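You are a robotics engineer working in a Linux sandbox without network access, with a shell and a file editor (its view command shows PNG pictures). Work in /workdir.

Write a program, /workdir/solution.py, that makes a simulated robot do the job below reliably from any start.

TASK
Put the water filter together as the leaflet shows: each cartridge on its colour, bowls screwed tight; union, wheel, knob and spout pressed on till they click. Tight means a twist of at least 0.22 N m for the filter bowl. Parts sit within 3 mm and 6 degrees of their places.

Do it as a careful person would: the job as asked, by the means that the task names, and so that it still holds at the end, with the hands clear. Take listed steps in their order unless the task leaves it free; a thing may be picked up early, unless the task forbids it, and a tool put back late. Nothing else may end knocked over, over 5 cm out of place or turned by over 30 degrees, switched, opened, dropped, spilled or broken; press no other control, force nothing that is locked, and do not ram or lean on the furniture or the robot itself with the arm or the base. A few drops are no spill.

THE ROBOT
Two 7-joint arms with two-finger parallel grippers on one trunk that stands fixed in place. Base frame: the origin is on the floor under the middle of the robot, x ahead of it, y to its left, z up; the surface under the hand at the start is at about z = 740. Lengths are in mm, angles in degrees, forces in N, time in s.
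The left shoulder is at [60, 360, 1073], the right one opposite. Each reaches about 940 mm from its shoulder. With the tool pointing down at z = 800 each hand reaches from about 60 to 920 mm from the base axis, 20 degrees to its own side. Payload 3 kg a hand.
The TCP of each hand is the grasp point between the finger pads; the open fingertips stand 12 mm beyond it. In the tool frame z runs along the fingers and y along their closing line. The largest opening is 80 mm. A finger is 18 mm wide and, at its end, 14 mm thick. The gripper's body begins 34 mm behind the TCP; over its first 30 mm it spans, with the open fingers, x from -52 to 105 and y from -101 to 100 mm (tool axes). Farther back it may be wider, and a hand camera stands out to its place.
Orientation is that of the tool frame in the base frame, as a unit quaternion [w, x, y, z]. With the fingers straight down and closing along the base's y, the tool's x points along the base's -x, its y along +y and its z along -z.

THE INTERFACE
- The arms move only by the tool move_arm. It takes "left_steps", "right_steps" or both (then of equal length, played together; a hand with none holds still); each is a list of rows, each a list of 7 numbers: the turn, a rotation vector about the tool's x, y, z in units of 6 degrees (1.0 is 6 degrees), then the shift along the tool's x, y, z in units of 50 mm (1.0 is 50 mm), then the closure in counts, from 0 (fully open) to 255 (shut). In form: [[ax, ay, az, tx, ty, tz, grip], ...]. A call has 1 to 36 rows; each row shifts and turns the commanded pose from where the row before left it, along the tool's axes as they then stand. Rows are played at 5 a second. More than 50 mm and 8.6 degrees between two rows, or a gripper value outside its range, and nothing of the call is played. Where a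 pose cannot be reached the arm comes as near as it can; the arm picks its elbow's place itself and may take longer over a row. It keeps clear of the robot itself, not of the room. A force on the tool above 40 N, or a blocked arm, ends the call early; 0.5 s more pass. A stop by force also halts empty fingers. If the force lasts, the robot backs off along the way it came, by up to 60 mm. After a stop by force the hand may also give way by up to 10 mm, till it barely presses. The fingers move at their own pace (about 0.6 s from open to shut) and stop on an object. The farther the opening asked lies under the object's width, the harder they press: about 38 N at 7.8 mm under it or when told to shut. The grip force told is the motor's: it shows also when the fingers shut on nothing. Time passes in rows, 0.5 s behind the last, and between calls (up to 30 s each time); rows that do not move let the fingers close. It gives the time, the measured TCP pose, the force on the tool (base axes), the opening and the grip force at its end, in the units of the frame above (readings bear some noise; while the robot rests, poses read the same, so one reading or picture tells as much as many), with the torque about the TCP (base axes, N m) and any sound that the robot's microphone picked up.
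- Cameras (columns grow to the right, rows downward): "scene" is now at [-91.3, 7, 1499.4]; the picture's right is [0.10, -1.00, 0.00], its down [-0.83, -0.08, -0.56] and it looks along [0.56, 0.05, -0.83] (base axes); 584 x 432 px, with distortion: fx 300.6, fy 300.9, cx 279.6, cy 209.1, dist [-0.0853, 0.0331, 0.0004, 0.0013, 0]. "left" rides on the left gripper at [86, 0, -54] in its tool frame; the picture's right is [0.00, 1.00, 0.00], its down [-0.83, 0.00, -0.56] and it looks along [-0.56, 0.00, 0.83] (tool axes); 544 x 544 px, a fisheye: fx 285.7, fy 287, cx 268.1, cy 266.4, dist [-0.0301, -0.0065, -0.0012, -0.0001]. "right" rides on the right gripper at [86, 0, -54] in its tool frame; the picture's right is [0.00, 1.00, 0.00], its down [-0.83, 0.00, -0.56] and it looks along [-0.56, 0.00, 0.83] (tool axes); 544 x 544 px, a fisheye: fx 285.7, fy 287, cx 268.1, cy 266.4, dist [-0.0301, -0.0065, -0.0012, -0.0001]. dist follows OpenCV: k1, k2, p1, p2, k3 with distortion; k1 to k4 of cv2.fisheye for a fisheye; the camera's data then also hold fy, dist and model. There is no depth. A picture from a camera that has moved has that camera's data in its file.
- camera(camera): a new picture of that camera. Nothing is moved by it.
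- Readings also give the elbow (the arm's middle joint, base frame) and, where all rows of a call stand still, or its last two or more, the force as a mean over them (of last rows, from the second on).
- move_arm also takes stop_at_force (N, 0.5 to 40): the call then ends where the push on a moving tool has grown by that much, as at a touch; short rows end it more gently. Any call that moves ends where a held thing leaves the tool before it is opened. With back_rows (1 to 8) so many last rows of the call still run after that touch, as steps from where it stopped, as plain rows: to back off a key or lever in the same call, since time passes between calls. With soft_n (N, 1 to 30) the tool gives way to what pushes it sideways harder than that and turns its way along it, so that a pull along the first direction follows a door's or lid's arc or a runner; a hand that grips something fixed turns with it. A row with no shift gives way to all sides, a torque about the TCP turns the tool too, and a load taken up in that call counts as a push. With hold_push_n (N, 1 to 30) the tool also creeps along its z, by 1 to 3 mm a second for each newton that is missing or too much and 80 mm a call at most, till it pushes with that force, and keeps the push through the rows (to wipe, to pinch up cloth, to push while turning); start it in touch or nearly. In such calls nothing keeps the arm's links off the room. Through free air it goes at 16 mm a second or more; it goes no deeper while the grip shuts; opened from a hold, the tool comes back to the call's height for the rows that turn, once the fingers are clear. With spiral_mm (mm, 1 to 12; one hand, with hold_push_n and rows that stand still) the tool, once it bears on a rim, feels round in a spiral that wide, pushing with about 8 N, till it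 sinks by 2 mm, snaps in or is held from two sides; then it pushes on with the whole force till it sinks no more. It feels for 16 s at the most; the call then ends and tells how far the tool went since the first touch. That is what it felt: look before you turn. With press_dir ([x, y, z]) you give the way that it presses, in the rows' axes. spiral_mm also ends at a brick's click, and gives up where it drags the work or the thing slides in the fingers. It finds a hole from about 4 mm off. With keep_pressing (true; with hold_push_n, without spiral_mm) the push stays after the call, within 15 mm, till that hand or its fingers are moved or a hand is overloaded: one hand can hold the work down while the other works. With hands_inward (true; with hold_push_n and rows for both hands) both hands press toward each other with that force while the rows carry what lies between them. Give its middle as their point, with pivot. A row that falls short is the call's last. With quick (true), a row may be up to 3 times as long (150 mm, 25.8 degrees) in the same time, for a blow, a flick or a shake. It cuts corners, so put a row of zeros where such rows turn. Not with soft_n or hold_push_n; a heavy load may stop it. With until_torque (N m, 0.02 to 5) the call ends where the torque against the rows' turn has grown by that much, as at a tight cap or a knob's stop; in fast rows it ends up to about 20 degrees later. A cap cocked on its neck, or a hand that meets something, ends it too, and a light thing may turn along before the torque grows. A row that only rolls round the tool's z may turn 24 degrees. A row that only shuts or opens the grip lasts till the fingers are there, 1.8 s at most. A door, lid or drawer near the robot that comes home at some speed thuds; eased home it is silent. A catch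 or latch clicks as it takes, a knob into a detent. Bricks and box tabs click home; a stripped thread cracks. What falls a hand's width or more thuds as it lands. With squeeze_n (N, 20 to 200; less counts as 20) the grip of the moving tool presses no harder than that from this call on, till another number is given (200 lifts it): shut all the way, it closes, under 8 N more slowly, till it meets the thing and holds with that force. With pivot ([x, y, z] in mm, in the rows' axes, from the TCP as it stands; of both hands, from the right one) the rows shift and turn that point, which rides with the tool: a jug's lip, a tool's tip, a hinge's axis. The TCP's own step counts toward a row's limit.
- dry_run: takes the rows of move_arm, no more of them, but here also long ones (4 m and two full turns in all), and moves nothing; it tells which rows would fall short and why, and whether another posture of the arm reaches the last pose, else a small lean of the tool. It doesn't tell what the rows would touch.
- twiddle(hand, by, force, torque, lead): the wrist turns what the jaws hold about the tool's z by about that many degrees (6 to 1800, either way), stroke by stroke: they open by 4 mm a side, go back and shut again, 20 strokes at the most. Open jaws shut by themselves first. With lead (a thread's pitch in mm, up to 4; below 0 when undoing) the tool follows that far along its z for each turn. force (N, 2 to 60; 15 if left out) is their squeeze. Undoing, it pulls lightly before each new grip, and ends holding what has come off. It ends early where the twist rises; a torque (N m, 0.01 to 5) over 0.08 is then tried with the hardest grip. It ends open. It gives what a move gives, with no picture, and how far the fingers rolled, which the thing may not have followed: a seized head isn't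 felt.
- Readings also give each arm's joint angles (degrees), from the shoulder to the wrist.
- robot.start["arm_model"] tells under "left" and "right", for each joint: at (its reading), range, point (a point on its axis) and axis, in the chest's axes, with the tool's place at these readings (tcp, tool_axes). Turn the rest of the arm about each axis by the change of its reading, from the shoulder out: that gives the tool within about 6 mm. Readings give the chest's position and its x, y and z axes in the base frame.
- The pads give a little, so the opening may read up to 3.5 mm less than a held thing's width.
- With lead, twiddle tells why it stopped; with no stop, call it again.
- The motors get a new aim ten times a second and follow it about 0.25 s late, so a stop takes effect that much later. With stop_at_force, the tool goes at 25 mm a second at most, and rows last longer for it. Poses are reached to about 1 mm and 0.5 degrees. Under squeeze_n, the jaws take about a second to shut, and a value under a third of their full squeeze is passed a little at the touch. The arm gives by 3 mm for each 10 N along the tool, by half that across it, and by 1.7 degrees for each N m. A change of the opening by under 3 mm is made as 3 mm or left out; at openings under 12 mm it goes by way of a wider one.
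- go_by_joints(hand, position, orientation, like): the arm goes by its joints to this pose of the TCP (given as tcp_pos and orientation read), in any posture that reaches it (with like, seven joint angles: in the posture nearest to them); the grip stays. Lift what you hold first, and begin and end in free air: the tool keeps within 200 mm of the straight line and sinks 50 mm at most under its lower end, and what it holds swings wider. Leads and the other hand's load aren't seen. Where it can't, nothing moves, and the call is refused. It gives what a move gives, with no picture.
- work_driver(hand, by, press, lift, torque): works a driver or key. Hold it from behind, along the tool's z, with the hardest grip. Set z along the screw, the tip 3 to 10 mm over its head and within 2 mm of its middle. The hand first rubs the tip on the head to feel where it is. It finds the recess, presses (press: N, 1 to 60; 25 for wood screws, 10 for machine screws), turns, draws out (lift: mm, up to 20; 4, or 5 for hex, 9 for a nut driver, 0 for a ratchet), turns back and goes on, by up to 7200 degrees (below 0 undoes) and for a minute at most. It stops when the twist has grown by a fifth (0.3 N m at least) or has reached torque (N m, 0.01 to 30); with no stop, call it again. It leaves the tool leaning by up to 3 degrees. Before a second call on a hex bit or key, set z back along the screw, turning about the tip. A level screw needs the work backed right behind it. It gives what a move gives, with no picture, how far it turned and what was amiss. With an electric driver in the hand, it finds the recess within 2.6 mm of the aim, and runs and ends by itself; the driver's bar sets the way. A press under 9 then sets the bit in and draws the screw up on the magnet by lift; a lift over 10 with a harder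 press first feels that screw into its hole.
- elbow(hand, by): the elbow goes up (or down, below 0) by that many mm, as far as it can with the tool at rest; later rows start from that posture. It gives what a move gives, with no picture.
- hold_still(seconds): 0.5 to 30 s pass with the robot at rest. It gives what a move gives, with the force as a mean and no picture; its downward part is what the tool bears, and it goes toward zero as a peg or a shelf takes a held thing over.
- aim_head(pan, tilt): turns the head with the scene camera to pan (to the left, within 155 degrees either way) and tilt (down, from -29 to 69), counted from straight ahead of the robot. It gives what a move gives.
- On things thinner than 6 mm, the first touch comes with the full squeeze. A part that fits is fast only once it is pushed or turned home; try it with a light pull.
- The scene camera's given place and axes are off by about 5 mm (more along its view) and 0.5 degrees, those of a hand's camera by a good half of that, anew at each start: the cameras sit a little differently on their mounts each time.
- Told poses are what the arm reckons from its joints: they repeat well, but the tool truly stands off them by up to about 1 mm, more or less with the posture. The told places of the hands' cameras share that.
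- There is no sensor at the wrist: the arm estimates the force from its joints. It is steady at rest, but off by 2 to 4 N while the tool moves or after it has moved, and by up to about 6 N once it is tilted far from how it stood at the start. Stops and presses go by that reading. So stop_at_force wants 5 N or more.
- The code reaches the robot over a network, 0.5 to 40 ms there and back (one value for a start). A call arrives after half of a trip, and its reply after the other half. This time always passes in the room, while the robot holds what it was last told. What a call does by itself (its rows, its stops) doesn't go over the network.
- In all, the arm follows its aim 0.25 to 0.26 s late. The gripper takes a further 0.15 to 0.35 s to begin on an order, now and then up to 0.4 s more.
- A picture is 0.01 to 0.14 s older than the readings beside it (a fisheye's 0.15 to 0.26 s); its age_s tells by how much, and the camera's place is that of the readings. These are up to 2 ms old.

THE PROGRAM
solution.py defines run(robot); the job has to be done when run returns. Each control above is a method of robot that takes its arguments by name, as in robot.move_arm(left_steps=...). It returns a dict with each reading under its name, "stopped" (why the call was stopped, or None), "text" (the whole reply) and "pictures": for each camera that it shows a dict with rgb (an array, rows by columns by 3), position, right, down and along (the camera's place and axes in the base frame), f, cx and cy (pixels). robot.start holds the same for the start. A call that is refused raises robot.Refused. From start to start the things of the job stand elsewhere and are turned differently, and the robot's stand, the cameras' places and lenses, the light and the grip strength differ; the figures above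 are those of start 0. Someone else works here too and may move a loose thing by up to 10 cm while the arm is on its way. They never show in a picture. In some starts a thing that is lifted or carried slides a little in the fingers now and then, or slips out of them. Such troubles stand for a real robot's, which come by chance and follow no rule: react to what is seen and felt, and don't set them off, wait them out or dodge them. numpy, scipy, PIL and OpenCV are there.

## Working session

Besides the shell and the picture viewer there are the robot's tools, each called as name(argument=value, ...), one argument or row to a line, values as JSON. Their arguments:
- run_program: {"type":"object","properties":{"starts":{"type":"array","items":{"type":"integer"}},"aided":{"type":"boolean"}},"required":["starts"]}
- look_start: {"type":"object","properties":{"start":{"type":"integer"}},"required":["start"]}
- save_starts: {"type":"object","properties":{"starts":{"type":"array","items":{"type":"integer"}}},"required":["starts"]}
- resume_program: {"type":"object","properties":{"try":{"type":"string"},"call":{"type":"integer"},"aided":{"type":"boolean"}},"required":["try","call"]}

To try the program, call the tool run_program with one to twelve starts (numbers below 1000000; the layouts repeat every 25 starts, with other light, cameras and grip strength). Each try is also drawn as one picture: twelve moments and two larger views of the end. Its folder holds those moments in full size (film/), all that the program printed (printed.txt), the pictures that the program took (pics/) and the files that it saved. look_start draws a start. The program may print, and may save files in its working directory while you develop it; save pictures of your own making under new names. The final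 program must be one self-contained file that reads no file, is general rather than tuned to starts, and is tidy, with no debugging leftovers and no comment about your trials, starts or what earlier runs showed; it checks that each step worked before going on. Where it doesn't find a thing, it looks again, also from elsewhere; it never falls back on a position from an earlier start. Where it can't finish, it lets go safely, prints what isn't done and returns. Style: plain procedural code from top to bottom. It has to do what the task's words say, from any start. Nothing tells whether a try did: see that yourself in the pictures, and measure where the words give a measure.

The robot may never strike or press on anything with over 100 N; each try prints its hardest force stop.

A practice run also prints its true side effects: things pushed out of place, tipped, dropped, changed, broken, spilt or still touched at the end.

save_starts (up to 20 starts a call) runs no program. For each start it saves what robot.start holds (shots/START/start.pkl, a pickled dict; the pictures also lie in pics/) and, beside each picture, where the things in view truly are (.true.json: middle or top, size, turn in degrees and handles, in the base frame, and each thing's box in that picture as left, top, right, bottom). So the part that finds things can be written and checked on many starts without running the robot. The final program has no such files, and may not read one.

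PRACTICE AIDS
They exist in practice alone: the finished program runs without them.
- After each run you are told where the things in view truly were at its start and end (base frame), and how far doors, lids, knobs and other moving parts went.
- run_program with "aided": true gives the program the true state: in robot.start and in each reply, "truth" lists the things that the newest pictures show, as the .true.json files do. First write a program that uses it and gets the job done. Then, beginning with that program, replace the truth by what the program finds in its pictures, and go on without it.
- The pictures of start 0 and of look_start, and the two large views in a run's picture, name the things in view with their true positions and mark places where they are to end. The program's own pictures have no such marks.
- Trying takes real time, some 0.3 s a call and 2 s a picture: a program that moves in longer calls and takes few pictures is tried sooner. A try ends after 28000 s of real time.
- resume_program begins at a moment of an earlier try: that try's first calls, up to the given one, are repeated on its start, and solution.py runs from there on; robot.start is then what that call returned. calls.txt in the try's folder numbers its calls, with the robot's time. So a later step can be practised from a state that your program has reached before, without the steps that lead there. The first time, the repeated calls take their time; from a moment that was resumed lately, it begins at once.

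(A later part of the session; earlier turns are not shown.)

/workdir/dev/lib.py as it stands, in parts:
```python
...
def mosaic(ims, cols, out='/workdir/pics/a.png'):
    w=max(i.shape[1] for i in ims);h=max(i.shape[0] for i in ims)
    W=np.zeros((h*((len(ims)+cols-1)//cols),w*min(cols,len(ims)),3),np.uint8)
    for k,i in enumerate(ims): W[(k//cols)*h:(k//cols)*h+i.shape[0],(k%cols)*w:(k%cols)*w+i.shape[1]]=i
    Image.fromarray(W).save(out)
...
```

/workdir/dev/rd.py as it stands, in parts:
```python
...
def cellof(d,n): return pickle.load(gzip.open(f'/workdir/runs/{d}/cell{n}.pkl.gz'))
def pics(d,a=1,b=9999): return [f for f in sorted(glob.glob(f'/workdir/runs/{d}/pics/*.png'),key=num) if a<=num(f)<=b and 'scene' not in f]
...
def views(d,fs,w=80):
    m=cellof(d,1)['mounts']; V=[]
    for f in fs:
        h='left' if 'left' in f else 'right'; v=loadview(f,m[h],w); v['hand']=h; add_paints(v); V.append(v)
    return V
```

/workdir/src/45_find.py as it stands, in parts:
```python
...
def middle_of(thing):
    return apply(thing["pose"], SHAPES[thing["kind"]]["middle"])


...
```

```bash
cd /workdir; cat src/70_plan.py src/80_handle.py
```

```text
# ---------------------------------------------------------------------------
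# Planning: which hand takes a part how, and by which stops it gets to its seat.
# ---------------------------------------------------------------------------

SPINS = np.arange(0, 360, 15)
GAP = 14.0
STOP_COST = 5.0
TIGHTNESS = ((6, 2.5, 1, 0.3), (np.inf, 10, 5, 3, 2, 1.2, 0.7, 0.3))
LAID = {"disc": 37, "bowl": 90, "strainer": 90, "spout": 90, **{paint: 90 for paint in CARTRIDGES}}

# Ways to hold a part: the TCP's place in it (x counts toward the hand), the width there, and leans from its axis.
GRIPS = {
    "seal": [((0, 27.2, 14.8), 3.9, [0])],
    **{paint: [((0, 0, 76), 37, range(0, 76, 15)), ((0, 0, 55), 37, [90])] for paint in CARTRIDGES},
    "disc": [((0, 0, 21), 41.8, range(0, 61, 10))],
    "bowl": [((0, 0, 116.5), 34.4, [0]), ((0, 0, 90), 57, range(30, 91, 10)), ((0, 0, 57), 57, [80, 90])],
    "strainer": [((0, 0, 36), 13.5, (0, 10, 20)), ((9.5, 0, 31), 13.5, (35, 45, 55)), ((6.5, 0, 17), 13.5, [90])],
    "union": [((0, 0, 30), 33.8, range(0, 61, 10))],
    "wheel": [((0, 0, 19), 31.8, (0, 10, 20)), ((1.5, 0, 17), 31.8, (35, 45, 55))],
    "knob": [((0, 0, 25), 25.2, (0, 10, 20)), ((4.5, 0, 22), 25.2, (35, 45, 55))],
    "spout": [((0, 0, 106), 9.8, (0, 10, 20)), ((9.5, 0, 62), 9.8, (35, 45, 55))],
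}

# Ways to press a part home with the fingertips, in the same form.
PRESSES = {
    "seal": [((0, 0, 17), 51.5, [0])],
    **{kind: [((0, 0, top + 12), 0, (0, 10, 20))] for kind, top in (("strainer", 33), ("union", 31.5), ("wheel", 17), ("knob", 23.5))},
}


def grips_of(entries):
    """Tool poses in a part's frame, by way of holding and by spin round its axis; the widths and the leans."""
    ways = [(point, width, sign * lean) for point, width, leans in entries for lean in leans for sign in ((1, -1) if lean else (1,))]
    poses = [[pose_of(rotation=turn(Z * spin)) @ tool_pose(np.multiply(point, [np.sign(lean), 1, 1]), 0, lean) for spin in SPINS]
             for point, _, lean in ways]
    return np.array(poses), np.array([way[1] for way in ways]), np.array([way[2] for way in ways])


@functools.cache
def self_fouls(kind):
    """Which grips would meet the part elsewhere than with the pads."""
    grips, widths, _ = grips_of(GRIPS[kind])
    fouls = np.zeros(grips.shape[:2], bool)
    for way, spin in np.ndindex(fouls.shape):
        points = apply(inverse(grips[way, spin]), SHAPES[kind]["skin"][:, :3])
        boxes = swept_boxes(widths[way] + 1.5, widths[way] + GAP)
        fouls[way, spin] = any(((points > low) & (points < high)).all(1).any() for low, high, _ in boxes)
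    return fouls


def tool_costs(cell, tools, costs, widths, relief, gap):
    """For each hand, these costs of a table of tool poses plus those of leaning, tight room and strain on the arm."""
    lean, slope = angle_between(tools[..., :3, 2], -Z), np.abs(angle_between(tools[..., :3, 1], Z) - 90)
    costs = costs + np.where((lean < 62) & (slope < 26), (lean / 30) ** 2 + (slope / 10) ** 2, np.inf)
    for row, poses, width in zip(costs, tools, widths):
        for points, sunk, penalties in zip(hand_skin(width, width + gap), (1, 5), TIGHTNESS):
            tried = np.isfinite(row)
            room = clearances(relief, poses[tried], points, sunk)
            row[tried] += np.array([np.inf, *penalties, 0, 0, 0, 0, 0])[(room / PITCH + 1).astype(int)]
    totals = {hand: costs.copy() for hand in SIDE}
    for (hand, total), height in itertools.product(totals.items(), (0, 45)):
        tried = np.isfinite(total) & (np.linalg.norm(tools[..., :2, 3] - cell["arms"][hand]["shoulder"][:2], axis=-1) < 1000)
        total[~tried] = np.inf
        if tried.any():
            total[tried] += postures(cell["arms"][hand], [shifted(tool, Z * height) for tool in tools[tried]])[1] / 2
    return totals


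def station(cell, kind, pose, relief, seat=False):
    """A pose of a part, with the cost of each grip on it there for each hand."""
    if kind not in KEYED and tilt_of(pose) > 1:
        across = unit(np.cross(Z, pose[:3, 2]))
        pose = pose_of(pose[:3, 3], np.column_stack([np.cross(across, pose[:3, 2]), across, pose[:3, 2]]))
    grips, widths, leans = grips_of(GRIPS[kind])
    costs = np.where(self_fouls(kind), np.inf, 0) if kind in KEYED else np.zeros(grips.shape[:2])
    if seat:
        costs += np.where((leans != 0) & (kind == "bowl"), np.inf, (leans / 20) ** 2)[:, None]
    tools = shifted(pose, Z * seat * ENTRIES[kind][1]) @ grips
    return {"pose": pose, **tool_costs(cell, tools, costs, widths, relief, 8 if seat else GAP)}


def cost_of(move):
    return move["cost"]


def best_move(kind, starts, ends):
    """The cheapest way to take a part from one of some stations to one of others with a single grip."""
    grips, widths, _ = grips_of(GRIPS[kind])
    best = {"cost": np.inf}
    for start, end, hand in itertools.product(starts, ends, SIDE):
        costs = start[hand] + (end[hand] if kind in KEYED else end[hand].min(1, keepdims=True)) + end["onward"]
        way, spin = np.unravel_index(costs.argmin(), costs.shape)
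        if costs[way, spin] < best["cost"]:
            twist = 0 if kind in KEYED else SPINS[end[hand][way].argmin()] - SPINS[spin]
            best = {"cost": costs[way, spin], "hand": hand, "thing": start.get("thing"), "grip": grips[way, spin], "width": widths[way],
                    "from": start["pose"], "to": end["pose"] @ pose_of(rotation=turn(Z * twist)), "seats": not end["onward"]}
    return best


def stops_for(cell, kind, tilt, ends):
    """Stations on the bare table where a part may be put down with this tilt, roomy and near its way between two ends."""
    shape, relief, stops = SHAPES[kind], relief_of(cell), []
    room = ndimage.distance_transform_edt(cell["bare"] & (relief[0] <= TABLE)) * PITCH
    places, room = FLOOR_PLAN[::8, ::8].reshape(-1, 3), room[::8, ::8].ravel()
    way = sum(np.linalg.norm(places - end, axis=1) for end in ends)
    costs = np.where(room > shape["radius"] * (1 if tilt else 0.5) + 20, way / 5 - np.minimum(room, 110), np.inf)
    for _ in range(6):
        spot = costs.argmin()
        for yaw in range(0, 360, 45 if tilt or kind in KEYED else 360) if np.isfinite(costs[spot]) else ():
            rotation = turn(Z * yaw) @ turn(Y * tilt)
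            offset = [*(rotation @ shape["middle"])[:2], (shape["skin"][:, :3] @ rotation[2]).min()]
            stop = station(cell, kind, pose_of(places[spot] - offset, rotation), relief)
            stops.append({**stop, "onward": STOP_COST + way[spot] / 300 + max(0, 80 - room[spot]) / 30})
        costs[np.linalg.norm(places - places[spot], axis=1) < 110] = np.inf
    return stops


def starts_of(cell, thing, apart=()):
    """The stations that a thing is at: a cartridge is alike at both ends. A hand that has seen it closely is preferred."""
    under = [other for other in cell["things"] if other["kind"] == "pedestal" and thing["kind"] == "seal"
             and np.linalg.norm(middle_of(other) - middle_of(thing)) < 15]
    relief, poses = relief_of(cell, [thing, *under, *apart]), [thing["pose"]]
    if thing["kind"] in CARTRIDGES:
        poses.append(thing["pose"] @ pose_of([0, 0, 85], DOWN))
    starts = [{**station(cell, thing["kind"], pose, relief), "thing": thing} for pose in poses]
    for start, hand in itertools.product(starts, SIDE):
        start[hand] += 2 * (thing.get("seen by") != hand)
        for missed in thing.get("missed", ()):
            tools = start["pose"] @ grips_of(GRIPS[thing["kind"]])[0]
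            start[hand] += 10 * (np.abs(tools[..., :3, :3] - missed[:3, :3]).max((2, 3)) < 0.3)
    return starts


def plan_move(cell, things, seat):
    """The first move on the cheapest way of one of these parts to its seat, by stops on the table where that helps."""
    kind, starts = things[0]["kind"], [start for thing in things for start in starts_of(cell, thing)]
    goals = [{**station(cell, kind, seat, relief_of(cell), seat=True), "onward": 0}]
    for level, tilt in enumerate([0] * (kind != "spout") + ([LAID[kind]] if kind in LAID else [])):
        if best_move(kind, starts, goals)["cost"] < (3 * level + 2) * STOP_COST:
            break
        stops = stops_for(cell, kind, tilt, (seat[:3, 3], np.mean([middle_of(thing) for thing in things], 0)))
        risk = 2 * STOP_COST * (kind in ("disc", "strainer", "seal") and not tilt)
        goals += [{**stop, "onward": stop["onward"] + risk + best_move(kind, [stop], goals)["cost"]} for stop in stops]
    return best_move(kind, starts, goals)
# ---------------------------------------------------------------------------
# Taking a part, keeping track of it in the fingers, and putting it down.
# ---------------------------------------------------------------------------

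def way_out(tool):
    """Upward, but square to the fingers' closing line."""
    return unit(Z - tool[2, 1] * tool[:3, 1])


def set_jaws(cell, hand, width):
    cell["opening"][hand] = min(width, 80)
    return follow(cell, hand, [tool_of(cell, hand)], rest=1)


def feel_to(cell, hand, goal, force, pace=2.5):
    """A straight move that ends early at a touch."""
    return follow(cell, hand, in_reach(cell, hand, line(tool_of(cell, hand), goal, pace)), stop_at_force=force)


def back_off(cell, hand, distance=30, rest=0):
    tool = tool_of(cell, hand)
    return follow(cell, hand, in_reach(cell, hand, line(tool, shifted(tool, distance * way_out(tool)), 8)), rest)


def holds(cell, hand):
    load = cell["held"][hand]
    return load is not None and abs(cell["reading"][hand + "_width"] - load["width"]) < min(4.5, 0.55 * load["width"])


def load_pose(cell, hand):
    return tool_of(cell, hand) @ cell["held"][hand]["grasp"]


def pick_up(cell, move, views):
    """Looks at the part once more from right above, takes it and lifts it; tells whether the hand holds it."""
    hand, thing, width = move["hand"], move["thing"], move["width"]
    kind, grip = thing["kind"], move["from"] @ move["grip"]
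    thing["missed"] = [*thing.get("missed", ()), grip]
    cell["opening"][hand] = min(80, width + GAP)
    view = view_from(cell, hand, grip)
    found = settle(thing, [*views, view], cell["things"], 0.4)
    correction = found["pose"] @ inverse(thing["pose"])
    painted = paint_match(SHAPES[kind], found["pose"], [view], bodies(other for other in cell["things"] if other is not thing))
    note(" pregrasp", check(cell, found), "moved", middle_of(found) - middle_of(thing), "paint", round(painted, 2), round(found["painted"], 2))  #DEBUG
    snap([view], [found], "pregrasp")  #DEBUG
    if painted < 0.4 * found["painted"]:
        return False
    thing.update(found)
    grip = correction @ grip
    above = shifted(grip, 20 * way_out(grip))
    path = line(tool_of(cell, hand), above, 5) + line(above, shifted(grip, -5 * Z * (kind == "seal")), 2.5)
    follow(cell, hand, path, stop_at_force=5 if kind == "seal" else 8)
    short = tool_of(cell, hand)[2, 3] - grip[2, 3]
    note(" down", tool_of(cell, hand)[:3, 3] - grip[:3, 3], cell["reading"]["stopped"] and cell["reading"]["stopped"][:60])  #DEBUG
    if short < -1.4:
        back_off(cell, hand, -short)
    if short < 3:
        set_jaws(cell, hand, 0)
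        grasp = inverse(move["grip"])
        landing = (inverse(tool_of(cell, hand)) @ grip)[:3, 3] * [1, 0, kind != "seal"]
        cell["held"][hand] = {"kind": kind, "grasp": shifted(grasp, landing), "width": width}
    note(" shut", cell["reading"][hand + "_width"], cell["reading"][hand + "_grasp_force"], "of", width)  #DEBUG
    if not holds(cell, hand):
        cell["held"][hand] = None
        set_jaws(cell, hand, width + GAP)
        back_off(cell, hand)
        return False
    cell["things"] = [other for other in cell["things"] if other is not thing]
    back_off(cell, hand)
    return True


def measure_load(cell, hand, view):
    """Finds how the part lies in the fingers now; tells whether it is still there."""
    if not holds(cell, hand):
        return False
    load, tool, others = cell["held"][hand], tool_of(cell, hand), bodies(cell["things"])
    kind, shape, pose = load["kind"], SHAPES[load["kind"]], load_pose(cell, hand)
    level = np.column_stack([np.cross(tool[:3, 1], way_out(tool)), tool[:3, 1], way_out(tool)])
    spin = freedoms(tilt=(0, 0, 2 * (kind in KEYED)), axes=pose[:3, :3]).reshape(-1, 6)
    kept = fit_pose(shape, pose, [view], np.vstack([freedoms((0.6, 0.4, 0), (0.4, 1, 0), level), spin]), others)
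    slid = max((fit_pose(shape, nudged(pose, np.r_[-drop * Z, swing * level[:, 1]], tool[:3, 3]), [view],
                         np.vstack([freedoms((2, 0.5, 2), (0.7, 4, 0), level), 2 * spin]), others)
                for drop, swing in ((0, 0), (5, 0), (0, 12), (0, -12))), key=lambda fit: fit[1])
    for fit in (kept, slid): note("  load", (fit[0] - pose)[:3, 3] @ level, turn_vector(fit[0][:3, :3] @ pose[:3, :3].T) @ level, round(fit[1], 2))  #DEBUG
    drift = np.linalg.norm(apply(slid[0], shape["middle"]) - apply(kept[0], shape["middle"]))
    if drift > 1.5 and slid[1] > kept[1] + 0.07:
        load["grasp"] = inverse(tool) @ slid[0]
    elif kind != "seal":
        load["grasp"] = inverse(tool) @ kept[0]
    note("  load is", check(cell, {"kind": kind, "pose": load_pose(cell, hand)}), "w", cell["reading"][hand + "_width"])  #DEBUG
    return True


def carry_over(cell, hand, pose):
    """Takes the load to a safe height over this pose; gives a picture from there, or None if the part is lost."""
    view = view_from(cell, hand, pose @ inverse(cell["held"][hand]["grasp"]))
    return view if measure_load(cell, hand, view) else None


def let_go(cell, hand, gap=GAP):
    """Opens the fingers and draws them away; gives the part as it was left."""
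    load = cell["held"][hand]
    thing = {"kind": load["kind"], "pose": load_pose(cell, hand)}
    set_jaws(cell, hand, load["width"] + gap)
    cell["held"][hand] = None
    back_off(cell, hand)
    return thing


def put_down(cell, hand, poses):
    """Sets the load down at the first of these poses where nothing is in its way."""
    for pose in poses:
        if carry_over(cell, hand, pose) is None:
            return
        goal = pose @ inverse(cell["held"][hand]["grasp"])
        if not feel_to(cell, hand, shifted(goal, 8 * Z), 8, 5)["stopped"]:
            feel_to(cell, hand, shifted(goal, -8 * Z), 6, 2)
        note(" put down", load_pose(cell, hand)[:3, 3] - pose[:3, 3], cell["reading"][hand + "_width"])  #DEBUG
        if load_pose(cell, hand)[2, 3] < pose[2, 3] + 6:
            break
    cell["things"].append(let_go(cell, hand))
```

```bash
cd /workdir; cat src/85_fit.py src/90_job.py; cat dev/lg.sh dev/rd.py dev/exp1.py dev/t_survey.py dev/lib.py
```

```text
# ---------------------------------------------------------------------------
# Fitting a part to the base.
# ---------------------------------------------------------------------------

CLICKING = ("union", "wheel", "knob", "spout")
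TIGHT = 0.3


def measure_base(cell, hand, view):
    """Corrects the base's pose by a picture; tells whether the picture shows it there."""
    load = cell["held"][hand]
    others = bodies(cell["things"][1:]) + ([(SHAPES[load["kind"]], load_pose(cell, hand))] if load else [])
    fits = [fit_pose(SHAPES["base"], cell["base"]["pose"], [view], scale * freedoms((1, 1, 0.5), (0, 0, 0.4)), others) for scale in (1, 3)]
    pose, matched = max(fits, key=lambda fit: fit[1])
    note("  base", (pose - cell["base"]["pose"])[:3, 3], round(wrap(heading(pose[:3, 0]) - heading(cell["base"]["pose"][:3, 0])), 2), [round(float(f[1]), 2) for f in fits])  #DEBUG
    if matched > DOUBTFUL:
        place_base(cell, pose)
    return matched > DOUBTFUL


def measure_seat(cell, step, views):
    """Where a part has to go: a disc follows the top of its cartridge, which has some play."""
    seat = cell["base"]["pose"] @ step["seat"]
    if step["kind"] == "disc":
        host = min(cell["fitted"][3:6], key=lambda thing: np.linalg.norm(middle_of(thing) - seat[:3, 3]))
        others = bodies(other for other in cell["things"] if other is not host)
        pose, matched = fit_pose(SHAPES[host["kind"]], host["pose"], views, freedoms((0.7, 0.7, 0), (0.5, 0.5, 0)), others)
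        offset = (apply(pose, [0, 0, 85]) - seat[:3, 3]) * [1, 1, 0]
        note("  host", offset, round(matched, 2))  #DEBUG
        if matched > DOUBTFUL and np.linalg.norm(offset) < 4:
            seat = shifted(seat, offset)
    return seat


def height_over(cell, hand, seat):
    return load_pose(cell, hand)[2, 3] - seat[2, 3]


def insert(cell, hand, step, spin):
    """Brings the load over its seat and lowers it in, feeling round for it where it misses; gives the seat or None."""
    kind, (entry, release) = step["kind"], ENTRIES[step["kind"]]
    above = carry_over(cell, hand, cell["base"]["pose"] @ step["seat"] @ spin)
    if above is None or not measure_base(cell, hand, above):
        return None
    for attempt in range(4):
        seat = measure_seat(cell, step, [above]) @ spin
        goal = seat @ inverse(cell["held"][hand]["grasp"])
        over = shifted(goal, Z * max(entry + 7, tool_of(cell, hand)[2, 3] - goal[2, 3] - 10))
        path = line(tool_of(cell, hand), over, 5) + line(over, shifted(goal, Z * (entry + 7)), 5)
        blocked = follow(cell, hand, in_reach(cell, hand, path), rest=4, stop_at_force=8)["stopped"]
        if blocked:
            note(" blocked", height_over(cell, hand, seat), blocked[:70])  #DEBUG
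            back_off(cell, hand, 12, rest=4)
        view = take_view(cell, hand)
        if not (measure_load(cell, hand, view) and measure_base(cell, hand, view)):
            return None
        snap([above, view], [{"kind": kind, "pose": load_pose(cell, hand)}, cell["base"]], "hover")  #DEBUG
        if blocked:
            continue
        seat = measure_seat(cell, step, [view]) @ spin
        goal = seat @ inverse(cell["held"][hand]["grasp"])
        over = shifted(goal, Z * (entry + 4))
        path = line(tool_of(cell, hand), over, 2) + line(over, shifted(goal, -4 * Z), 2)
        cell["clicks"] = 0
        follow(cell, hand, path, stop_at_force=5 if kind == "seal" else 8)
        note(" insert", load_pose(cell, hand)[:3, 3] - seat[:3, 3], cell["reading"][hand + "_wrist_force"], cell["clicks"])  #DEBUG
        if release < height_over(cell, hand, seat) < entry - 3:
            feel_to(cell, hand, shifted(goal, -8 * Z), 18)
            note(" harder", load_pose(cell, hand)[:3, 3] - seat[:3, 3])  #DEBUG
        elif release < height_over(cell, hand, seat) and attempt > 0:
            down = (tool_of(cell, hand)[:3, :3].T @ -Z).tolist()
            reply = follow(cell, hand, [tool_of(cell, hand)], rest=4, hold_push_n=10, spiral_mm=4, press_dir=down)
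            note(" spiral", load_pose(cell, hand)[:3, 3] - seat[:3, 3], reply["stopped"])  #DEBUG
        if not holds(cell, hand):
            return None
        if height_over(cell, hand, seat) <= release:
            return seat
        back_off(cell, hand, max(4, entry + 7 - height_over(cell, hand, seat)))
    return None


def pressing_pose(cell, hand, kind, pose, along=None):
    """The tool pose in which the fingertips bear on a part, if need be with their closing line along a direction."""
    grips, widths, leans = grips_of(PRESSES[kind])
    tools = pose @ grips
    costs = (leans[:, None] / 10) ** 2 + np.abs(tools[..., :3, :3] - tool_of(cell, hand)[:3, :3]).max((2, 3))
    if along is not None:
        costs += 12 * (1 - (tools[..., :3, 1] @ unit(along)) ** 2)
    costs = tool_costs(cell, tools, costs, widths, relief_of(cell), 0)[hand]
    return tools.reshape(-1, 4, 4)[costs.argmin()] if np.isfinite(costs.min()) else None


def hover(cell, hand, tool, height):
    """Takes the empty hand from a safe height to a little above a tool pose."""
    travel(cell, hand, at_least(tool, max(safe_height(cell, hand, [tool]), tool[2, 3] + height)))
    return not feel_to(cell, hand, shifted(tool, Z * height), 8, 5)["stopped"]


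def press(cell, hand, kind, seat, force, along=None):
    """Presses a part home with the fingertips; gives how far above its seat they left it."""
    tool = pressing_pose(cell, hand, kind, seat, along)
    if tool is None:
        return np.inf
    set_jaws(cell, hand, PRESSES[kind][0][1])
    if hover(cell, hand, tool, ENTRIES[kind][1] + 10):
        feel_to(cell, hand, shifted(tool, -12 * Z), force, 2)
    height = tool_of(cell, hand)[2, 3] - tool[2, 3]
    note(" press", tool_of(cell, hand)[:3, 3] - tool[:3, 3], cell["reading"][hand + "_wrist_force"], cell["clicks"])  #DEBUG
    back_off(cell, hand, 35)
    return height


def look_at_fit(cell, hand, step, heights):
    """The part as a picture from above shows it, looked for at these heights over its seat."""
    tool = tool_of(cell, hand)
    set_jaws(cell, hand, max(cell["opening"][hand], 60))
    view = view_from(cell, hand, tool)
    measure_base(cell, hand, view)
    seat = cell["base"]["pose"] @ step["seat"]
    found = max((settle({"kind": step["kind"], "pose": shifted(seat, Z * height)}, [view], cell["things"], 0.6) for height in heights),
                key=lambda thing: thing["rating"])
    note(" seen", found["pose"][:3, 3] - seat[:3, 3], check(cell, found))  #DEBUG
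    snap([view], [found], "fit")  #DEBUG
    return found, found["pose"][:3, 3] - seat[:3, 3]


def centre_seal(cell, hand, seat, offset):
    """Nudges a seal that rides on its neck's rim to the middle, with a finger on either side."""
    tool = pressing_pose(cell, hand, "seal", seat, offset * [1, 1, 0])
    if tool is not None:
        set_jaws(cell, hand, 70)
        if hover(cell, hand, tool, 12):
            set_jaws(cell, hand, 57.5)
            set_jaws(cell, hand, 64)
        back_off(cell, hand)


def home_seal(cell, hand, step):
    along = None
    for _ in range(4):
        height = press(cell, hand, "seal", cell["base"]["pose"] @ step["seat"], 32, along)
        found, offset = look_at_fit(cell, hand, step, (0, 5, 10, 16))
        if found["rating"] < DOUBTFUL:
            return False
        if height < 2 and np.linalg.norm(offset) < 2.5 and tilt_of(found["pose"]) < 5:
            return True
        along = found["pose"][:3, 2] * [1, 1, 0] if tilt_of(found["pose"]) > 3 else offset * [1, 1, 0]
        if offset[2] > 8:
            centre_seal(cell, hand, cell["base"]["pose"] @ step["seat"], along)
    return False


def screw_tight(cell, hand):
    """Turns the bowl till its twist has twice risen to the torque asked for."""
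    stops = 0
    for _ in range(5):
        reply = command(cell, "twiddle", hand=hand, by=90 if stops else 900, force=30, torque=TIGHT, lead=3)
        note(" twiddle", tool_of(cell, hand)[:3, 3], reply.get("fingers rolled"), reply.get("strokes"), reply["stopped"], reply[hand + "_wrist_torque"])  #DEBUG
        stops += "rose to the torque" in (reply["stopped"] or "")
        if stops == 2:
            break
    return stops == 2


def fit(cell, hand, step, spin):
    """Fits the load; tells whether it is home and fast. The hand keeps a part that didn't go in."""
    kind = step["kind"]
    seat = insert(cell, hand, step, spin)
    if seat is None:
        return False
    if kind in CLICKING and not cell["clicks"]:
        feel_to(cell, hand, shifted(tool_of(cell, hand), -16 * Z), 26, 1.5)
        note(" push", load_pose(cell, hand)[:3, 3] - seat[:3, 3], cell["reading"][hand + "_wrist_force"], cell["clicks"])  #DEBUG
    height = height_over(cell, hand, seat)
    fast = screw_tight(cell, hand) if kind == "bowl" else True
    let_go(cell, hand, GAP if kind == "bowl" else 7)
    if kind == "seal":
        return home_seal(cell, hand, step)
    if kind == "strainer" and height > 2:
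        press(cell, hand, kind, cell["base"]["pose"] @ step["seat"], 10)
    for _ in range(2):
        if kind in CLICKING and kind in PRESSES and not cell["clicks"]:
            press(cell, hand, kind, cell["base"]["pose"] @ step["seat"], 33)
    found, offset = look_at_fit(cell, hand, step, (0, 5))
    return fast and found["rating"] > DOUBTFUL and np.linalg.norm(offset) < 3.5 and (cell["clicks"] > 0 or kind not in CLICKING)
# ---------------------------------------------------------------------------
# The job.
# ---------------------------------------------------------------------------

TRIES = 5


def advance(cell, step):
    """Makes one move toward a step; tells whether the step is done. What surprises it calls for a new survey."""
    if cell["unsure"]:
        cell["unsure"] = not survey(cell)
        if cell["unsure"]:
            return False
    seat = cell["base"]["pose"] @ step["seat"]
    parts = [thing for thing in cell["things"] if thing["kind"] == step["kind"] and "seat" not in thing]
    move = plan_move(cell, parts, seat) if parts else {"cost": np.inf}
    views = inspect(cell, move["hand"], move["thing"]) if np.isfinite(move["cost"]) else []
    if not views:
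        note("nothing seen", len(parts), move["cost"])  #DEBUG
        cell["unsure"] = True
        return False
    hand = move["thing"]["seen by"] = move["hand"]
    move = plan_move(cell, [move["thing"]], seat)
    if np.isfinite(move["cost"]): note(step["name"], move["hand"], "cost", move["cost"], "lean", angle_between(move["grip"][:3, 2], -Z), "seat" if move["seats"] else move["to"][:3, 3], "t", cell["reading"]["time_s"], round(time.time() - DEBUG["t0"]))  #DEBUG
    if move.get("hand") != hand or not pick_up(cell, move, views):
        return False
    if move["seats"] and fit(cell, hand, step, inverse(seat) @ move["to"]):
        cell["fitted"].append({"kind": step["kind"], "seat": step["seat"], "pose": cell["base"]["pose"] @ step["seat"]})
        cell["things"].append(cell["fitted"][-1])
        return True
    if holds(cell, hand):
        put_down(cell, hand, [move["from"]] if move["seats"] else [move["to"], move["from"]])
    cell["unsure"] = move["seats"] or cell["held"][hand] is not None
    cell["held"][hand] = None
    return False


def run(robot):
    if "arm_model" not in robot.start: robot.start["arm_model"] = pickle.load(open("/workdir/shots/1/start.pkl", "rb"))["arm_model"]  #DEBUG
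    cell = {"robot": robot, "reading": dict(robot.start), "arms": arm_models(robot.start), "opening": dict.fromkeys(SIDE, 80),
            "held": dict.fromkeys(SIDE), "mounts": dict.fromkeys(SIDE, UNCALIBRATED), "base": {"seat": np.eye(4)}, "fitted": [],
            "things": [], "surveys": 0, "unsure": True, "clicks": 0}
    restore(cell); DEBUG["cell"] = cell  #DEBUG
    for step in STEPS:
        if [s["name"] for s in STEPS].index(step["name"]) < len(cell["fitted"]): continue  #DEBUG
        note("==", step["name"], "call", DEBUG.get("calls")); keep(cell)  #DEBUG
        if not any(advance(cell, step) for _ in range(TRIES)):
            break
    for hand in SIDE:
        travel(cell, hand, PARKING[hand])
    undone = [step["name"] for step in STEPS[len(cell["fitted"]):]]
    print("Not done: " + ", ".join(undone) if undone else "The filter is assembled.")
    note("END", undone, cell["reading"]["time_s"], round(time.time() - DEBUG["t0"]))  #DEBUG
# compact log: lg.sh dir from to [all]
if [ -n "$4" ]; then sed -n "$2,$3p" /workdir/runs/$1/log.txt; else sed -n "$2,$3p" /workdir/runs/$1/log.txt | grep -v -E '^  (load|base)'; fi | sed 's/np.float64//g; s/stopped in row [0-9]* ([a-z]* hand): //; s/  */ /g' | cut -c1-150
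from lib import *
import gzip
def cellof(d,n): return pickle.load(gzip.open(f'/workdir/runs/{d}/cell{n}.pkl.gz'))
def pics(d,a=1,b=9999): return [f for f in sorted(glob.glob(f'/workdir/runs/{d}/pics/*.png'),key=num) if a<=num(f)<=b and 'scene' not in f]
def num(f): return int(f.split('/')[-1].split('_')[0])
def near(d,p,a=1,b=9999,dist=200):
    out=[]
    for f in pics(d,a,b):
        j=json.load(open(f.replace('.png','.json'))); r=np.array(p)-j['position']
        if np.linalg.norm(r)<dist and angle_between(r,j['along'])<35: out.append(f)
    return out
def views(d,fs,w=80):
    m=cellof(d,1)['mounts']; V=[]
    for f in fs:
        h='left' if 'left' in f else 'right'; v=loadview(f,m[h],w); v['hand']=h; add_paints(v); V.append(v)
    return V
import sys; sys.path.insert(0,'/workdir/dev')
from lib import *
def begin(robot,d,n):
    cell=pickle.load(gzip.open(f'/workdir/runs/{d}/cell{n}.pkl.gz')); cell['robot']=robot; cell['reading']=dict(robot.start)
    cell["ground"] = np.float32(cell["ground"]); cell["clutter"] = np.float32(cell["clutter"])
    cell["bare"] = np.unpackbits(cell["bare"])[:cell["ground"].size].reshape(cell["ground"].shape) > 0
    for h in SIDE: cell['opening'][h]=cell['reading'][h+'_width']
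    return cell
def truths(cell,h,name):
    r=command(cell,'camera',camera=h); return [t for t in r['truth'] if name in t['name']]
# offline survey from a run's pictures: t_survey.py <abs run dir>[:first pic:n fitted]
from rd import *
import lib
arg=sys.argv[1].split('/')[-1].split(':'); d=arg[0]; first,n=(int(arg[1]),int(arg[2])) if len(arg)>1 else (1,0)
def note(*a): print(*a,flush=True)
lib.note=note
st=pickle.load(open(f'/workdir/shots/{int(d.split("start")[1])%25}/start.pkl','rb'))
truth=json.load(open(glob.glob(f'/workdir/shots/{int(d.split("start")[1])%25}/pics/*scene*.true.json')[0])); truth=truth if isinstance(truth,list) else truth.get('things',truth)
V=views(d,pics(d,first)[:38 if n==0 else 26]); H=V[:8]
if n==0: V=V[:8]+V[14:23]+V[29:]
cell=cellof(d,max(n,1)); cell['fitted']=cell['fitted'][:n]; cell['reading']={'truth':truth}; DEBUG['cell']=cell; t0=time.time()
table=find_table(H); middle=area_of(table)&(np.abs(FLOOR_PLAN[...,1])<400)
base=search('base',H,cell['fitted'],table,middle)[0]; cell['base'].update(base); cell['things']=[cell['base'],*cell['fitted']]; place_base(cell,base['pose'])
cell['things']+=search('leaflet',H,cell['things'],table,middle&(FLOOR_PLAN[...,0]>base['pose'][0,3]))
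print(round(time.time()-t0)); find_parts(cell,V,find_table(V),[]); print(round(time.time()-t0))
# development access to the program's parts
import glob, json, sys, pickle
from PIL import Image
for _f in sorted(glob.glob('/workdir/src/[0-9]*.py')):
    exec(compile(open(_f).read(), _f, 'exec'), globals())
CAM_NOM = pose_of([86,0,-54], np.array([[0,1,0],[-.8265,0,-.563],[-.563,0,.8265]]).T)
def loadview(path, fix=np.eye(4), w=80):
    p = json.load(open(path.replace('.png','.json'))); p['rgb'] = np.array(Image.open(path).convert('RGB'))
    R = Rotation.from_matrix(np.array([p['right'],p['down'],p['along']]).T).as_matrix()
    v = make_view(p, pose_of(p['position'], R)@inverse(CAM_NOM), w); v['name']=path.split('/')[-1]; v['pose']=v['told']@fix
    return v
def crop(v,p,r,size=300,gamma=.8):
    c=project(v,np.array([p],float))[0]; r=r*286/np.linalg.norm(v['pose'][:3,3]-p); sc=size/(2*r)
    return cv2.warpAffine((255*(v['rgb']/255.)**gamma).astype(np.uint8),np.array([[sc,0,-(c[0]-r)*sc],[0,sc,-(c[1]-r)*sc]]),(size,size),flags=cv2.INTER_CUBIC)
def overlay(view, things, box=None, sc=4, size=None):
    pts=[seen_edges(s,p,view,[t for t in things if t[1] is not p])[1] for s,p in things]
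    pts=np.vstack(pts)
    if box is None:
        if not len(pts): return np.zeros((size or 10,size or 10,3),np.uint8)
        lo,hi=pts.min(0)-10,pts.max(0)+10
        if size: m=(lo+hi)/2; r=(hi-lo).max()/2; lo,hi=m-r,m+r
        box=(*lo,*hi)
    if size: sc=size/(box[2]-box[0])
    W,H=(size,size) if size else (int((box[2]-box[0])*sc),int((box[3]-box[1])*sc))
    M=np.array([[sc,0,-box[0]*sc],[0,sc,-box[1]*sc]])
    im=cv2.warpAffine(view['rgb'],M,(W,H),flags=cv2.INTER_CUBIC)
    for p in pts: cv2.circle(im,tuple(int(x) for x in np.round((p-box[:2])*sc*16)),14,(0,255,255),-1,cv2.LINE_AA,4)
    cv2.putText(im,view.get('name',''),(2,10),0,.35,(255,255,0),1)
    return im
def mosaic(ims, cols, out='/workdir/pics/a.png'):
    w=max(i.shape[1] for i in ims);h=max(i.shape[0] for i in ims)
    W=np.zeros((h*((len(ims)+cols-1)//cols),w*min(cols,len(ims)),3),np.uint8)
    for k,i in enumerate(ims): W[(k//cols)*h:(k//cols)*h+i.shape[0],(k%cols)*w:(k%cols)*w+i.shape[1]]=i
    Image.fromarray(W).save(out)
def pstr(p): return f"{p[:3,3].round(2)} z={p[:3,2].round(3)} yaw={heading(p[:3,0]):.2f}"
np.set_printoptions(suppress=True, linewidth=170)
```

View /workdir/start0/pics/000_scene.png

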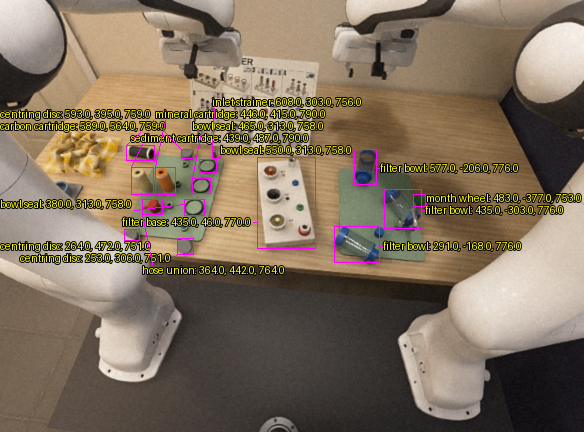

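```bash
cd /workdir; cat dev/p2.sh; ls; ls runs/028_start1 | head -30; ls runs/028_start1/pics | wc -l; df -h /workdir | tail -1; du -sh runs; nproc; free -g; sh dev/lg.sh 028_start1 1 60
```

```text
# run a script over run dirs on two cores
export OMP_NUM_THREADS=1 OPENBLAS_NUM_THREADS=1; cd /workdir/dev; S=$1; shift
printf '%s\n' "$@" | xargs -P2 -I{} sh -c "python $S {} > {}/$(basename $S .py).txt 2>&1"
for d in "$@"; do cat $d/$(basename $S .py).txt; done
all_true.txt
build.py
dev
pics
runs
shots
solution.py
src
start0
tools_list.py
calls.txt
cell0.pkl.gz
cell1.pkl.gz
cell10.pkl.gz
cell11.pkl.gz
cell12.pkl.gz
cell2.pkl.gz
cell3.pkl.gz
cell4.pkl.gz
cell5.pkl.gz
cell6.pkl.gz
cell7.pkl.gz
cell8.pkl.gz
cell9.pkl.gz
film
film.png
log.txt
pics
printed.txt
s000_inspect_seal.jpg
s001_pregrasp_seal.jpg
s002_hover_seal.jpg
s003_fit_seal.jpg
s004_fit_seal.jpg
s005_inspect_seal.jpg
s006_pregrasp_seal.jpg
s007_hover_seal.jpg
s008_fit_seal.jpg
s009_fit_seal.jpg
s010_fit_seal.jpg
452
/dev/vda        252G  2.1G   80G   3% /
571M	runs
2
               total        used        free      shared  buff/cache   available
Mem:               3           0           3           0           0           3
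Swap:              0           0           0
== seal 1 call None
bowl ['r0.52 d1.1 t90/90', 'r0.51 d0.9 t90/90', 'r0.51 d0.8 t90/90', 'r0.11 d84.4 t92/90']
orange ['r0.57 d1.6 t0/0', 'r0.06 d279.8 t1/0']
union ['r0.67 d1.3 t1/0 y-0']
cream ['r0.47 d1.3 t1/0']
black ['r0.62 d2.0 t0/0']
seal ['r0.53 d1.1 t1/0', 'r0.50 d1.2 t1/0', 'r0.45 d0.9 t0/0', 'r0.09 d53.6 t0/0']
wheel ['r0.51 d1.2 t2/0']
knob ['r0.57 [496, -206, 759] t1', 'r0.31 [432, 757, 756] t19']
disc ['r0.36 d0.8 t3/0', 'r0.35 d373.9 t177/0', 'r0.34 d1.0 t3/3', 'r0.33 d0.4 t0/0']
spout ['r0.33 [269, -317, 804] t1', 'r0.31 [420, 748, 752] t91']
strainer ['r0.43 d372.5 t111/0', 'r0.28 d405.0 t98/0']
inspect right seal r0.58 d1.8 t1/0
seal 1 right cost 2.5 lean 0.0 seat t 197.9 257
 pregrasp r0.58 d1.8 t1/0 moved [ 0. 0. -0.] paint 0.8 0.8
 down [ 0.4 0.3 -0.2] the force on the tool change
 shut 3.9 37.1 of 3.9
 insert [-0.5 0.4 16.3] [-0.6, 0.6, -0.2] 0
 press [ 0. 0.5 15.9] [-0.5, 0.0, -0.4] 0
 seen [-0.2 0.7 9.2] r0.62 d1.5 t1/1
 press [ 0.3 0.7 -0.5] [-5.2, -5.6, 24.2] 0
 seen [ 0.4 0.7 -0.3] r0.64 d1.3 t0/0
== seal 2 call 122
inspect left seal r0.59 d1.2 t1/0
seal 2 left cost 2.5 lean 0.0 seat t 270.7 326
 pregrasp r0.60 d1.2 t1/0 moved [ 0. 0. -0.1] paint 0.9 0.9
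 down [-0.6 -0. 0.2] the force on the tool changed
 shut 4.0 36.9 of 3.9
 insert [-0.3 -0.7 15.3] [-0.3, 1.0, 1.9] 0
 press [-0. -0.3 16.4] [-0.6, 1.6, 3.2] 0
 seen [ 1. -0.6 15.7] r0.56 d0.8 t1/1
 press [ 0.2 -0.4 16.2] [-1.8, 0.5, 4.4] 0
 seen [ 0.7 -0.7 15.4] r0.55 d1.0 t0/1
 press [-0.6 -0.4 15.9] [-2.9, 0.6, 4.5] 0
 seen [ 0.3 -0.5 15.2] r0.52 d0.7 t1/3
 press [ 0. -1.2 -0.8] [-8.9, 4.3, 27.8] 0
 seen [ 0.1 -0.8 -0. ] r0.67 d1.4 t2/0
== seal 3 call 189
```

```bash
cd /workdir/dev; export OMP_NUM_THREADS=1 OPENBLAS_NUM_THREADS=1; (python t_survey.py 028_start3 > /tmp/a.txt 2>&1 &  python t_survey.py 028_start1 > /tmp/b.txt 2>&1; wait); cat /tmp/a.txt /tmp/b.txt; cd ..; sh dev/lg.sh 028_start1 60 260
```

```text
base ['r0.52 d1.2 t0/0 y0 c0.52', 'r0.09 d127.0 t0/0 y173 c0.09']
leaflet ['r0.77 [798, -35, 873] t60 c0.64']
6
bowl ['r0.56 d1.7 t91/91 c0.56', 'r0.55 d1.6 t90/91 c0.55', 'r0.55 d1.0 t90/90 c0.55', 'r0.36 d78.6 t89/90 c0.36']
orange ['r0.61 d1.9 t0/0 c0.61']
union ['r0.68 d1.6 t1/0 y-1 c0.68']
cream ['r0.49 d1.2 t1/0 c0.49']
black ['r0.66 d1.4 t90/90 c0.66']
seal ['r0.49 d1.2 t1/0 c0.49', 'r0.49 d1.4 t1/0 c0.49', 'r0.48 d1.4 t0/0 c0.48', 'r0.09 d574.9 t1/0 c0.09']
wheel ['r0.59 d1.7 t2/0 c0.59']
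knob ['r0.50 [431, -225, 759] t1 c0.50']
disc ['r0.49 d1.2 t1/0 c0.49', 'r0.38 d1.8 t4/4 c0.38', 'r0.37 d1.2 t2/3 c0.37']
spout ['r0.16 [349, 471, 749] t90 c0.16', 'r0.14 [305, 529, 805] t1 c0.14']
strainer ['r0.58 d1.6 t94/90 c0.58', 'r0.09 d449.1 t1/90 c0.09']
91
base ['r0.49 d1.0 t0/0 y-0 c0.49']
leaflet ['r0.75 [793, 95, 872] t60 c0.58']
7
bowl ['r0.52 d1.1 t90/90 c0.52', 'r0.51 d0.9 t90/90 c0.51', 'r0.51 d0.8 t90/90 c0.51', 'r0.25 d95.7 t90/90 c0.25']
orange ['r0.57 d1.5 t0/0 c0.57']
union ['r0.66 d1.4 t1/0 y0 c0.66']
cream ['r0.47 d1.5 t1/0 c0.47']
black ['r0.62 d2.0 t0/0 c0.62']
seal ['r0.52 d1.1 t1/0 c0.52', 'r0.50 d1.1 t1/0 c0.50', 'r0.45 d1.0 t0/0 c0.45', 'r0.08 d51.8 t1/0 c0.08']
wheel ['r0.52 d1.5 t2/0 c0.52']
knob ['r0.60 [496, -206, 760] t2 c0.60']
disc ['r0.36 d0.7 t2/0 c0.36', 'r0.34 d0.8 t2/3 c0.34', 'r0.33 d0.4 t1/0 c0.33']
spout ['r0.41 [399, -333, 814] t1 c0.41', 'r0.19 [733, -129, 805] t4 c0.18']
strainer ['r0.36 d1.9 t2/0 c0.36', 'r0.22 d798.6 t90/0 c0.21']
67
== seal 3 call 189
inspect left seal r0.61 d1.1 t1/0
seal 3 left cost 2.5 lean 0.0 seat t 375.1 428
 pregrasp r0.60 d1.1 t1/0 moved [-0. -0. -0.1] paint 0.8 0.9
 down [0.2 0.1 0.6] the force on the tool changed
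 shut 3.8 36.7 of 3.9
 insert [ 0.1 0.7 16.7] [-0.4, 0.4, 0.6] 0
 press [ 0.3 -0.1 15. ] [-1.9, -0.3, 3.2] 0
 seen [ 0.7 -0.3 14.7] r0.59 d0.9 t1/3
 press [ 0.4 -0.9 -1.1] [-11.1, 4.2, 28.7] 0
 seen [ 0.7 -1.3 -0.4] r0.64 d1.6 t1/0
== cream cartridge call 227
inspect left cream r0.47 d1.4 t0/0
cream cartridge left cost 0.1 lean 0.0 seat t 440.9 501
 pregrasp r0.49 d1.4 t0/0 moved [-0. 0.1 0. ] paint 0.9 0.8
 down [-0.3 0.3 -0.4] None
 shut 36.3 37.2 of 37
 insert [ 0.2 -0.4 0.3] [-2.1, -0.1, 2.5] 0
 seen [-0.1 0. -0.4] r0.43 d0.9 t0/0
== black cartridge call 246
inspect left black r0.65 d1.0 t0/0
black cartridge left cost 0.0 lean 0.0 seat t 479.5 541
 pregrasp r0.65 d0.9 t0/0 moved [-0.1 -0. 0. ] paint 0.8 0.8
 down [-0.3 0.3 -0.3] None
 shut 36.0 37.0 of 37
 insert [ 0.4 -0.7 -0.7] [-0.7, 0.7, 2.7] 0
 seen [ 1.1 0.3 -0.7] r0.57 d1.1 t1/0
== orange cartridge call 265
inspect left orange r0.55 d1.1 t1/0
orange cartridge left cost 0.8 lean 0.0 seat t 521.2 585
 pregrasp r0.49 d1.2 t1/0 moved [0. 0. 0.1] paint 0.8 0.9
 down [ 0. -0.8 0.1] None
 shut 37.0 36.9 of 37
 insert [ 0.5 -0.8 -0.3] [-2.0, 2.0, 1.0] 0
 seen [ 0.3 -0.3 -0.7] r0.58 d1.1 t0/0
== disc 1 call 284
inspect right disc r0.51 d0.9 t1/0
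disc 1 right cost 2.5 lean 0.0 seat t 573.0 634
 pregrasp r0.50 d1.0 t1/0 moved [ 0.1 -0.1 0. ] paint 0.8 0.8
 down [ 0.2 -0.1 -0.4] None
 shut 40.6 36.9 of 41.8
 host [ 0.1 -0.6 0. ] 0.6
 host [0.4 0. 0. ] 0.5
 insert [0.2 0.4 0.7] [-1.1, -1.3, 1.7] 0
 seen [0. 0.3 0.5] r0.56 d1.1 t1/0
== disc 2 call 306
inspect left disc r0.38 d1.3 t3/3
disc 2 left cost 3.9 lean 10.0 seat t 614.3 672
 pregrasp r0.42 d1.3 t3/3 moved [-0.1 0.1 0.2] paint 0.8 0.8
 down [0.5 0.1 0.4] None
 shut 40.6 37.5 of 41.8
 host [ 0.8 -0.4 0. ] 0.5
 host [ 0.8 -0.4 0. ] 0.5
 insert [ 0.5 -0.6 -0.4] [-0.8, 2.4, 2.9] 0
 seen [ 0.9 -0.2 0.4] r0.48 d1.2 t1/0
== disc 3 call 326
nothing seen 1 inf
bowl ['r0.56 d1.1 t90/90', 'r0.53 d1.1 t90/90', 'r0.53 d0.6 t90/90', 'r0.24 d95.9 t90/90']
union ['r0.66 d0.8 t1/0 y0']
wheel ['r0.49 d1.4 t3/0']
knob ['r0.61 [496, -206, 759] t0', 'r0.30 [428, 760, 754] t75']
disc ['r0.34 d0.7 t1/0', 'r0.34 d378.3 t176/0']
spout ['r0.48 [399, -333, 814] t1', 'r0.31 [419, 748, 752] t92']
strainer ['r0.43 d2.3 t3/0', 'r0.43 d367.7 t99/0']
inspect right disc r0.53 d1.6 t0/0
disc 3 right cost 3.0 lean 10.0 seat t 813.4 915
 pregrasp r0.47 d1.5 t0/0 moved [-0.1 0.1 0. ] paint 0.7 0.7
 down [ 0.3 0.5 -0.1] None
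 shut 40.4 36.8 of 41.8
 host [ 0.7 -0.3 0. ] 0.6
 host [ 0.8 -0.3 0. ] 0.6
 insert [-1.1 0.9 -0.1] [-3.1, 0.3, 5.0] 0
 seen [ 0.3 -0.2 -0.2] r0.51 d1.2 t1/0
== bowl 1 call 404
inspect right bowl r0.47 d0.9 t90/90
bowl 1 right cost 14.0 lean 60.0 [528. -84. 740.] t 856.2 968
 pregrasp r0.48 d0.9 t90/90 moved [ 0.1 -0.1 -0.1] paint 0.9 0.9
 down [ 0. -0. -1.] None
 shut 55.9 36.5 of 57.0
 put down [-0.2 -0.6 1. ] 55.9
inspect right bowl r0.44 d1.4 t0/0
bowl 1 right cost 0.0 lean 0.0 seat t 893.8 1010
 pregrasp r0.44 d1.4 t0/0 moved [-0.1 0.1 -0. ] paint 0.7 0.7
 down [ 0.2 -0.1 -0. ] None
 shut 32.7 37.0 of 34.4
 insert [-0.3 -0.4 4.7] [-2.2, -1.2, 0.7] 0
 ! twiddle None the twist at the wrist rose to the torque asked for
 twiddle [372.1 81.6 895. ] 720.0 7 the twist at the wrist rose to the torque asked for [0.05, -0.05, 0.0]
 ! twiddle None the twist at the wrist rose to the torque asked for
 twiddle [372.1 81.9 895.1] 1.0 2 the twist at the wrist rose to the torque asked for [0.01, 0.07, -0.09]
 seen [ 0. 0.6 -1. ] r0.52 d1.8 t0/0
== bowl 2 call 441
inspect left bowl r0.48 d1.1 t91/90
bowl 2 left cost 17.3 lean 90.0 [568.4 -43.6 768.4] t 1024.7 1216
 pregrasp r0.47 d1.0 t90/90 moved [-0. -0. -0.] paint 0.9 0.9
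 down [ 0.8 -0. 0.5] None
 shut 55.5 36.9 of 57.0
 put down [ 0.9 -0.2 0.3] 55.5
inspect left bowl r0.47 d1.1 t90/90
bowl 2 left cost 11.2 lean 40.0 [416. -84. 740.] t 1062.8 1254
 pregrasp r0.47 d1.0 t90/90 moved [-0.1 -0. -0.2] paint 0.9 0.9
 down [0.7 1. 0. ] None
 shut 55.9 37.4 of 57.0
 put down [0.2 0.4 0.8] 55.9
inspect left bowl r0.48 d0.5 t0/0
bowl 2 left cost 0.0 lean 0.0 seat t 1098.4 1292
 pregrasp r0.49 d0.8 t0/0 moved [ 0.2 -0. -0.2] paint 0.8 0.8
 down [-0.1 -0.7 0.3] None
 shut 32.9 37.0 of 34.4
 insert [ 0.3 -0.1 3.1] [-0.4, -1.7, 0.9] 0
 ! twiddle None the twist at the wrist rose to the torque asked for
```

```bash
cd /workdir/dev; cat > t_x.py <<'E'
from rd import *
d='028_start3'
st=json.load(open(glob.glob('/workdir/shots/3/pics/*scene*.true.json')[0])); st=st if isinstance(st,list) else st.get('things',st)
print([(t['name'],t['centre']) for t in st if 'spout' in t['name'] or 'knob' in t['name']])
fs=pics(d,1)[:38]; V=views(d,fs); V=V[:8]+V[14:23]+V[29:]
pickle.dump(fs,open('/tmp/fs.pkl','wb'))
cell=cellof(d,1)
for t in cell['things']: print(t['kind'],middle_of(t).round(), round(t.get('rating',0),2))
E
python t_x.py; grep -n spout ../all_true.txt | head -30
```

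```text
[]
base [531.  81. 771.] 0.44
leaflet [800. -32. 873.] 0.44
bowl [ 662. -362.  777.] 0.56
bowl [ 633. -151.  776.] 0.56
bowl [ 565. -294.  777.] 0.54
orange [445. 480. 791.] 0.6
union [372. 432. 764.] 0.67
cream [537. 490. 791.] 0.51
black [569. 560. 760.] 0.65
seal [638. 313. 758.] 0.5
seal [553. 310. 758.] 0.49
wheel [ 414. -155.  757.] 0.58
knob [ 431. -225.  759.] 0.49
disc [708. 510. 752.] 0.5
disc [561. 406. 759.] 0.38
disc [480. 408. 759.] 0.38
holder [398. 316. 755.] 0
pedestal [468. 307. 754.] 0
pedestal [553. 310. 754.] 0
pedestal [638. 313. 754.] 0
holder [465. 385. 755.] 0
holder [550. 388. 755.] 0
holder [635. 391. 755.] 0
spout [476. 748. 749.] 0.33
strainer [484. 238. 748.] 0.59
seal [607.  21. 778.] 0
```

```bash
cd /workdir/dev; cat > t_x.py <<'E'
from rd import *
d='028_start3'
fs=pics(d,1)[:38]; V=views(d,fs[:4]+fs[29:])
ims=[]
for v in V[4:]:
    ims.append(cv2.resize(np.hstack([v['rgb'],np.dstack([v['paints'][PAINT['metal']]]*3)]),None,fx=.5,fy=.5,interpolation=cv2.INTER_AREA))
mosaic(ims,3)
E
python t_x.py
```

```text
(no output)
```

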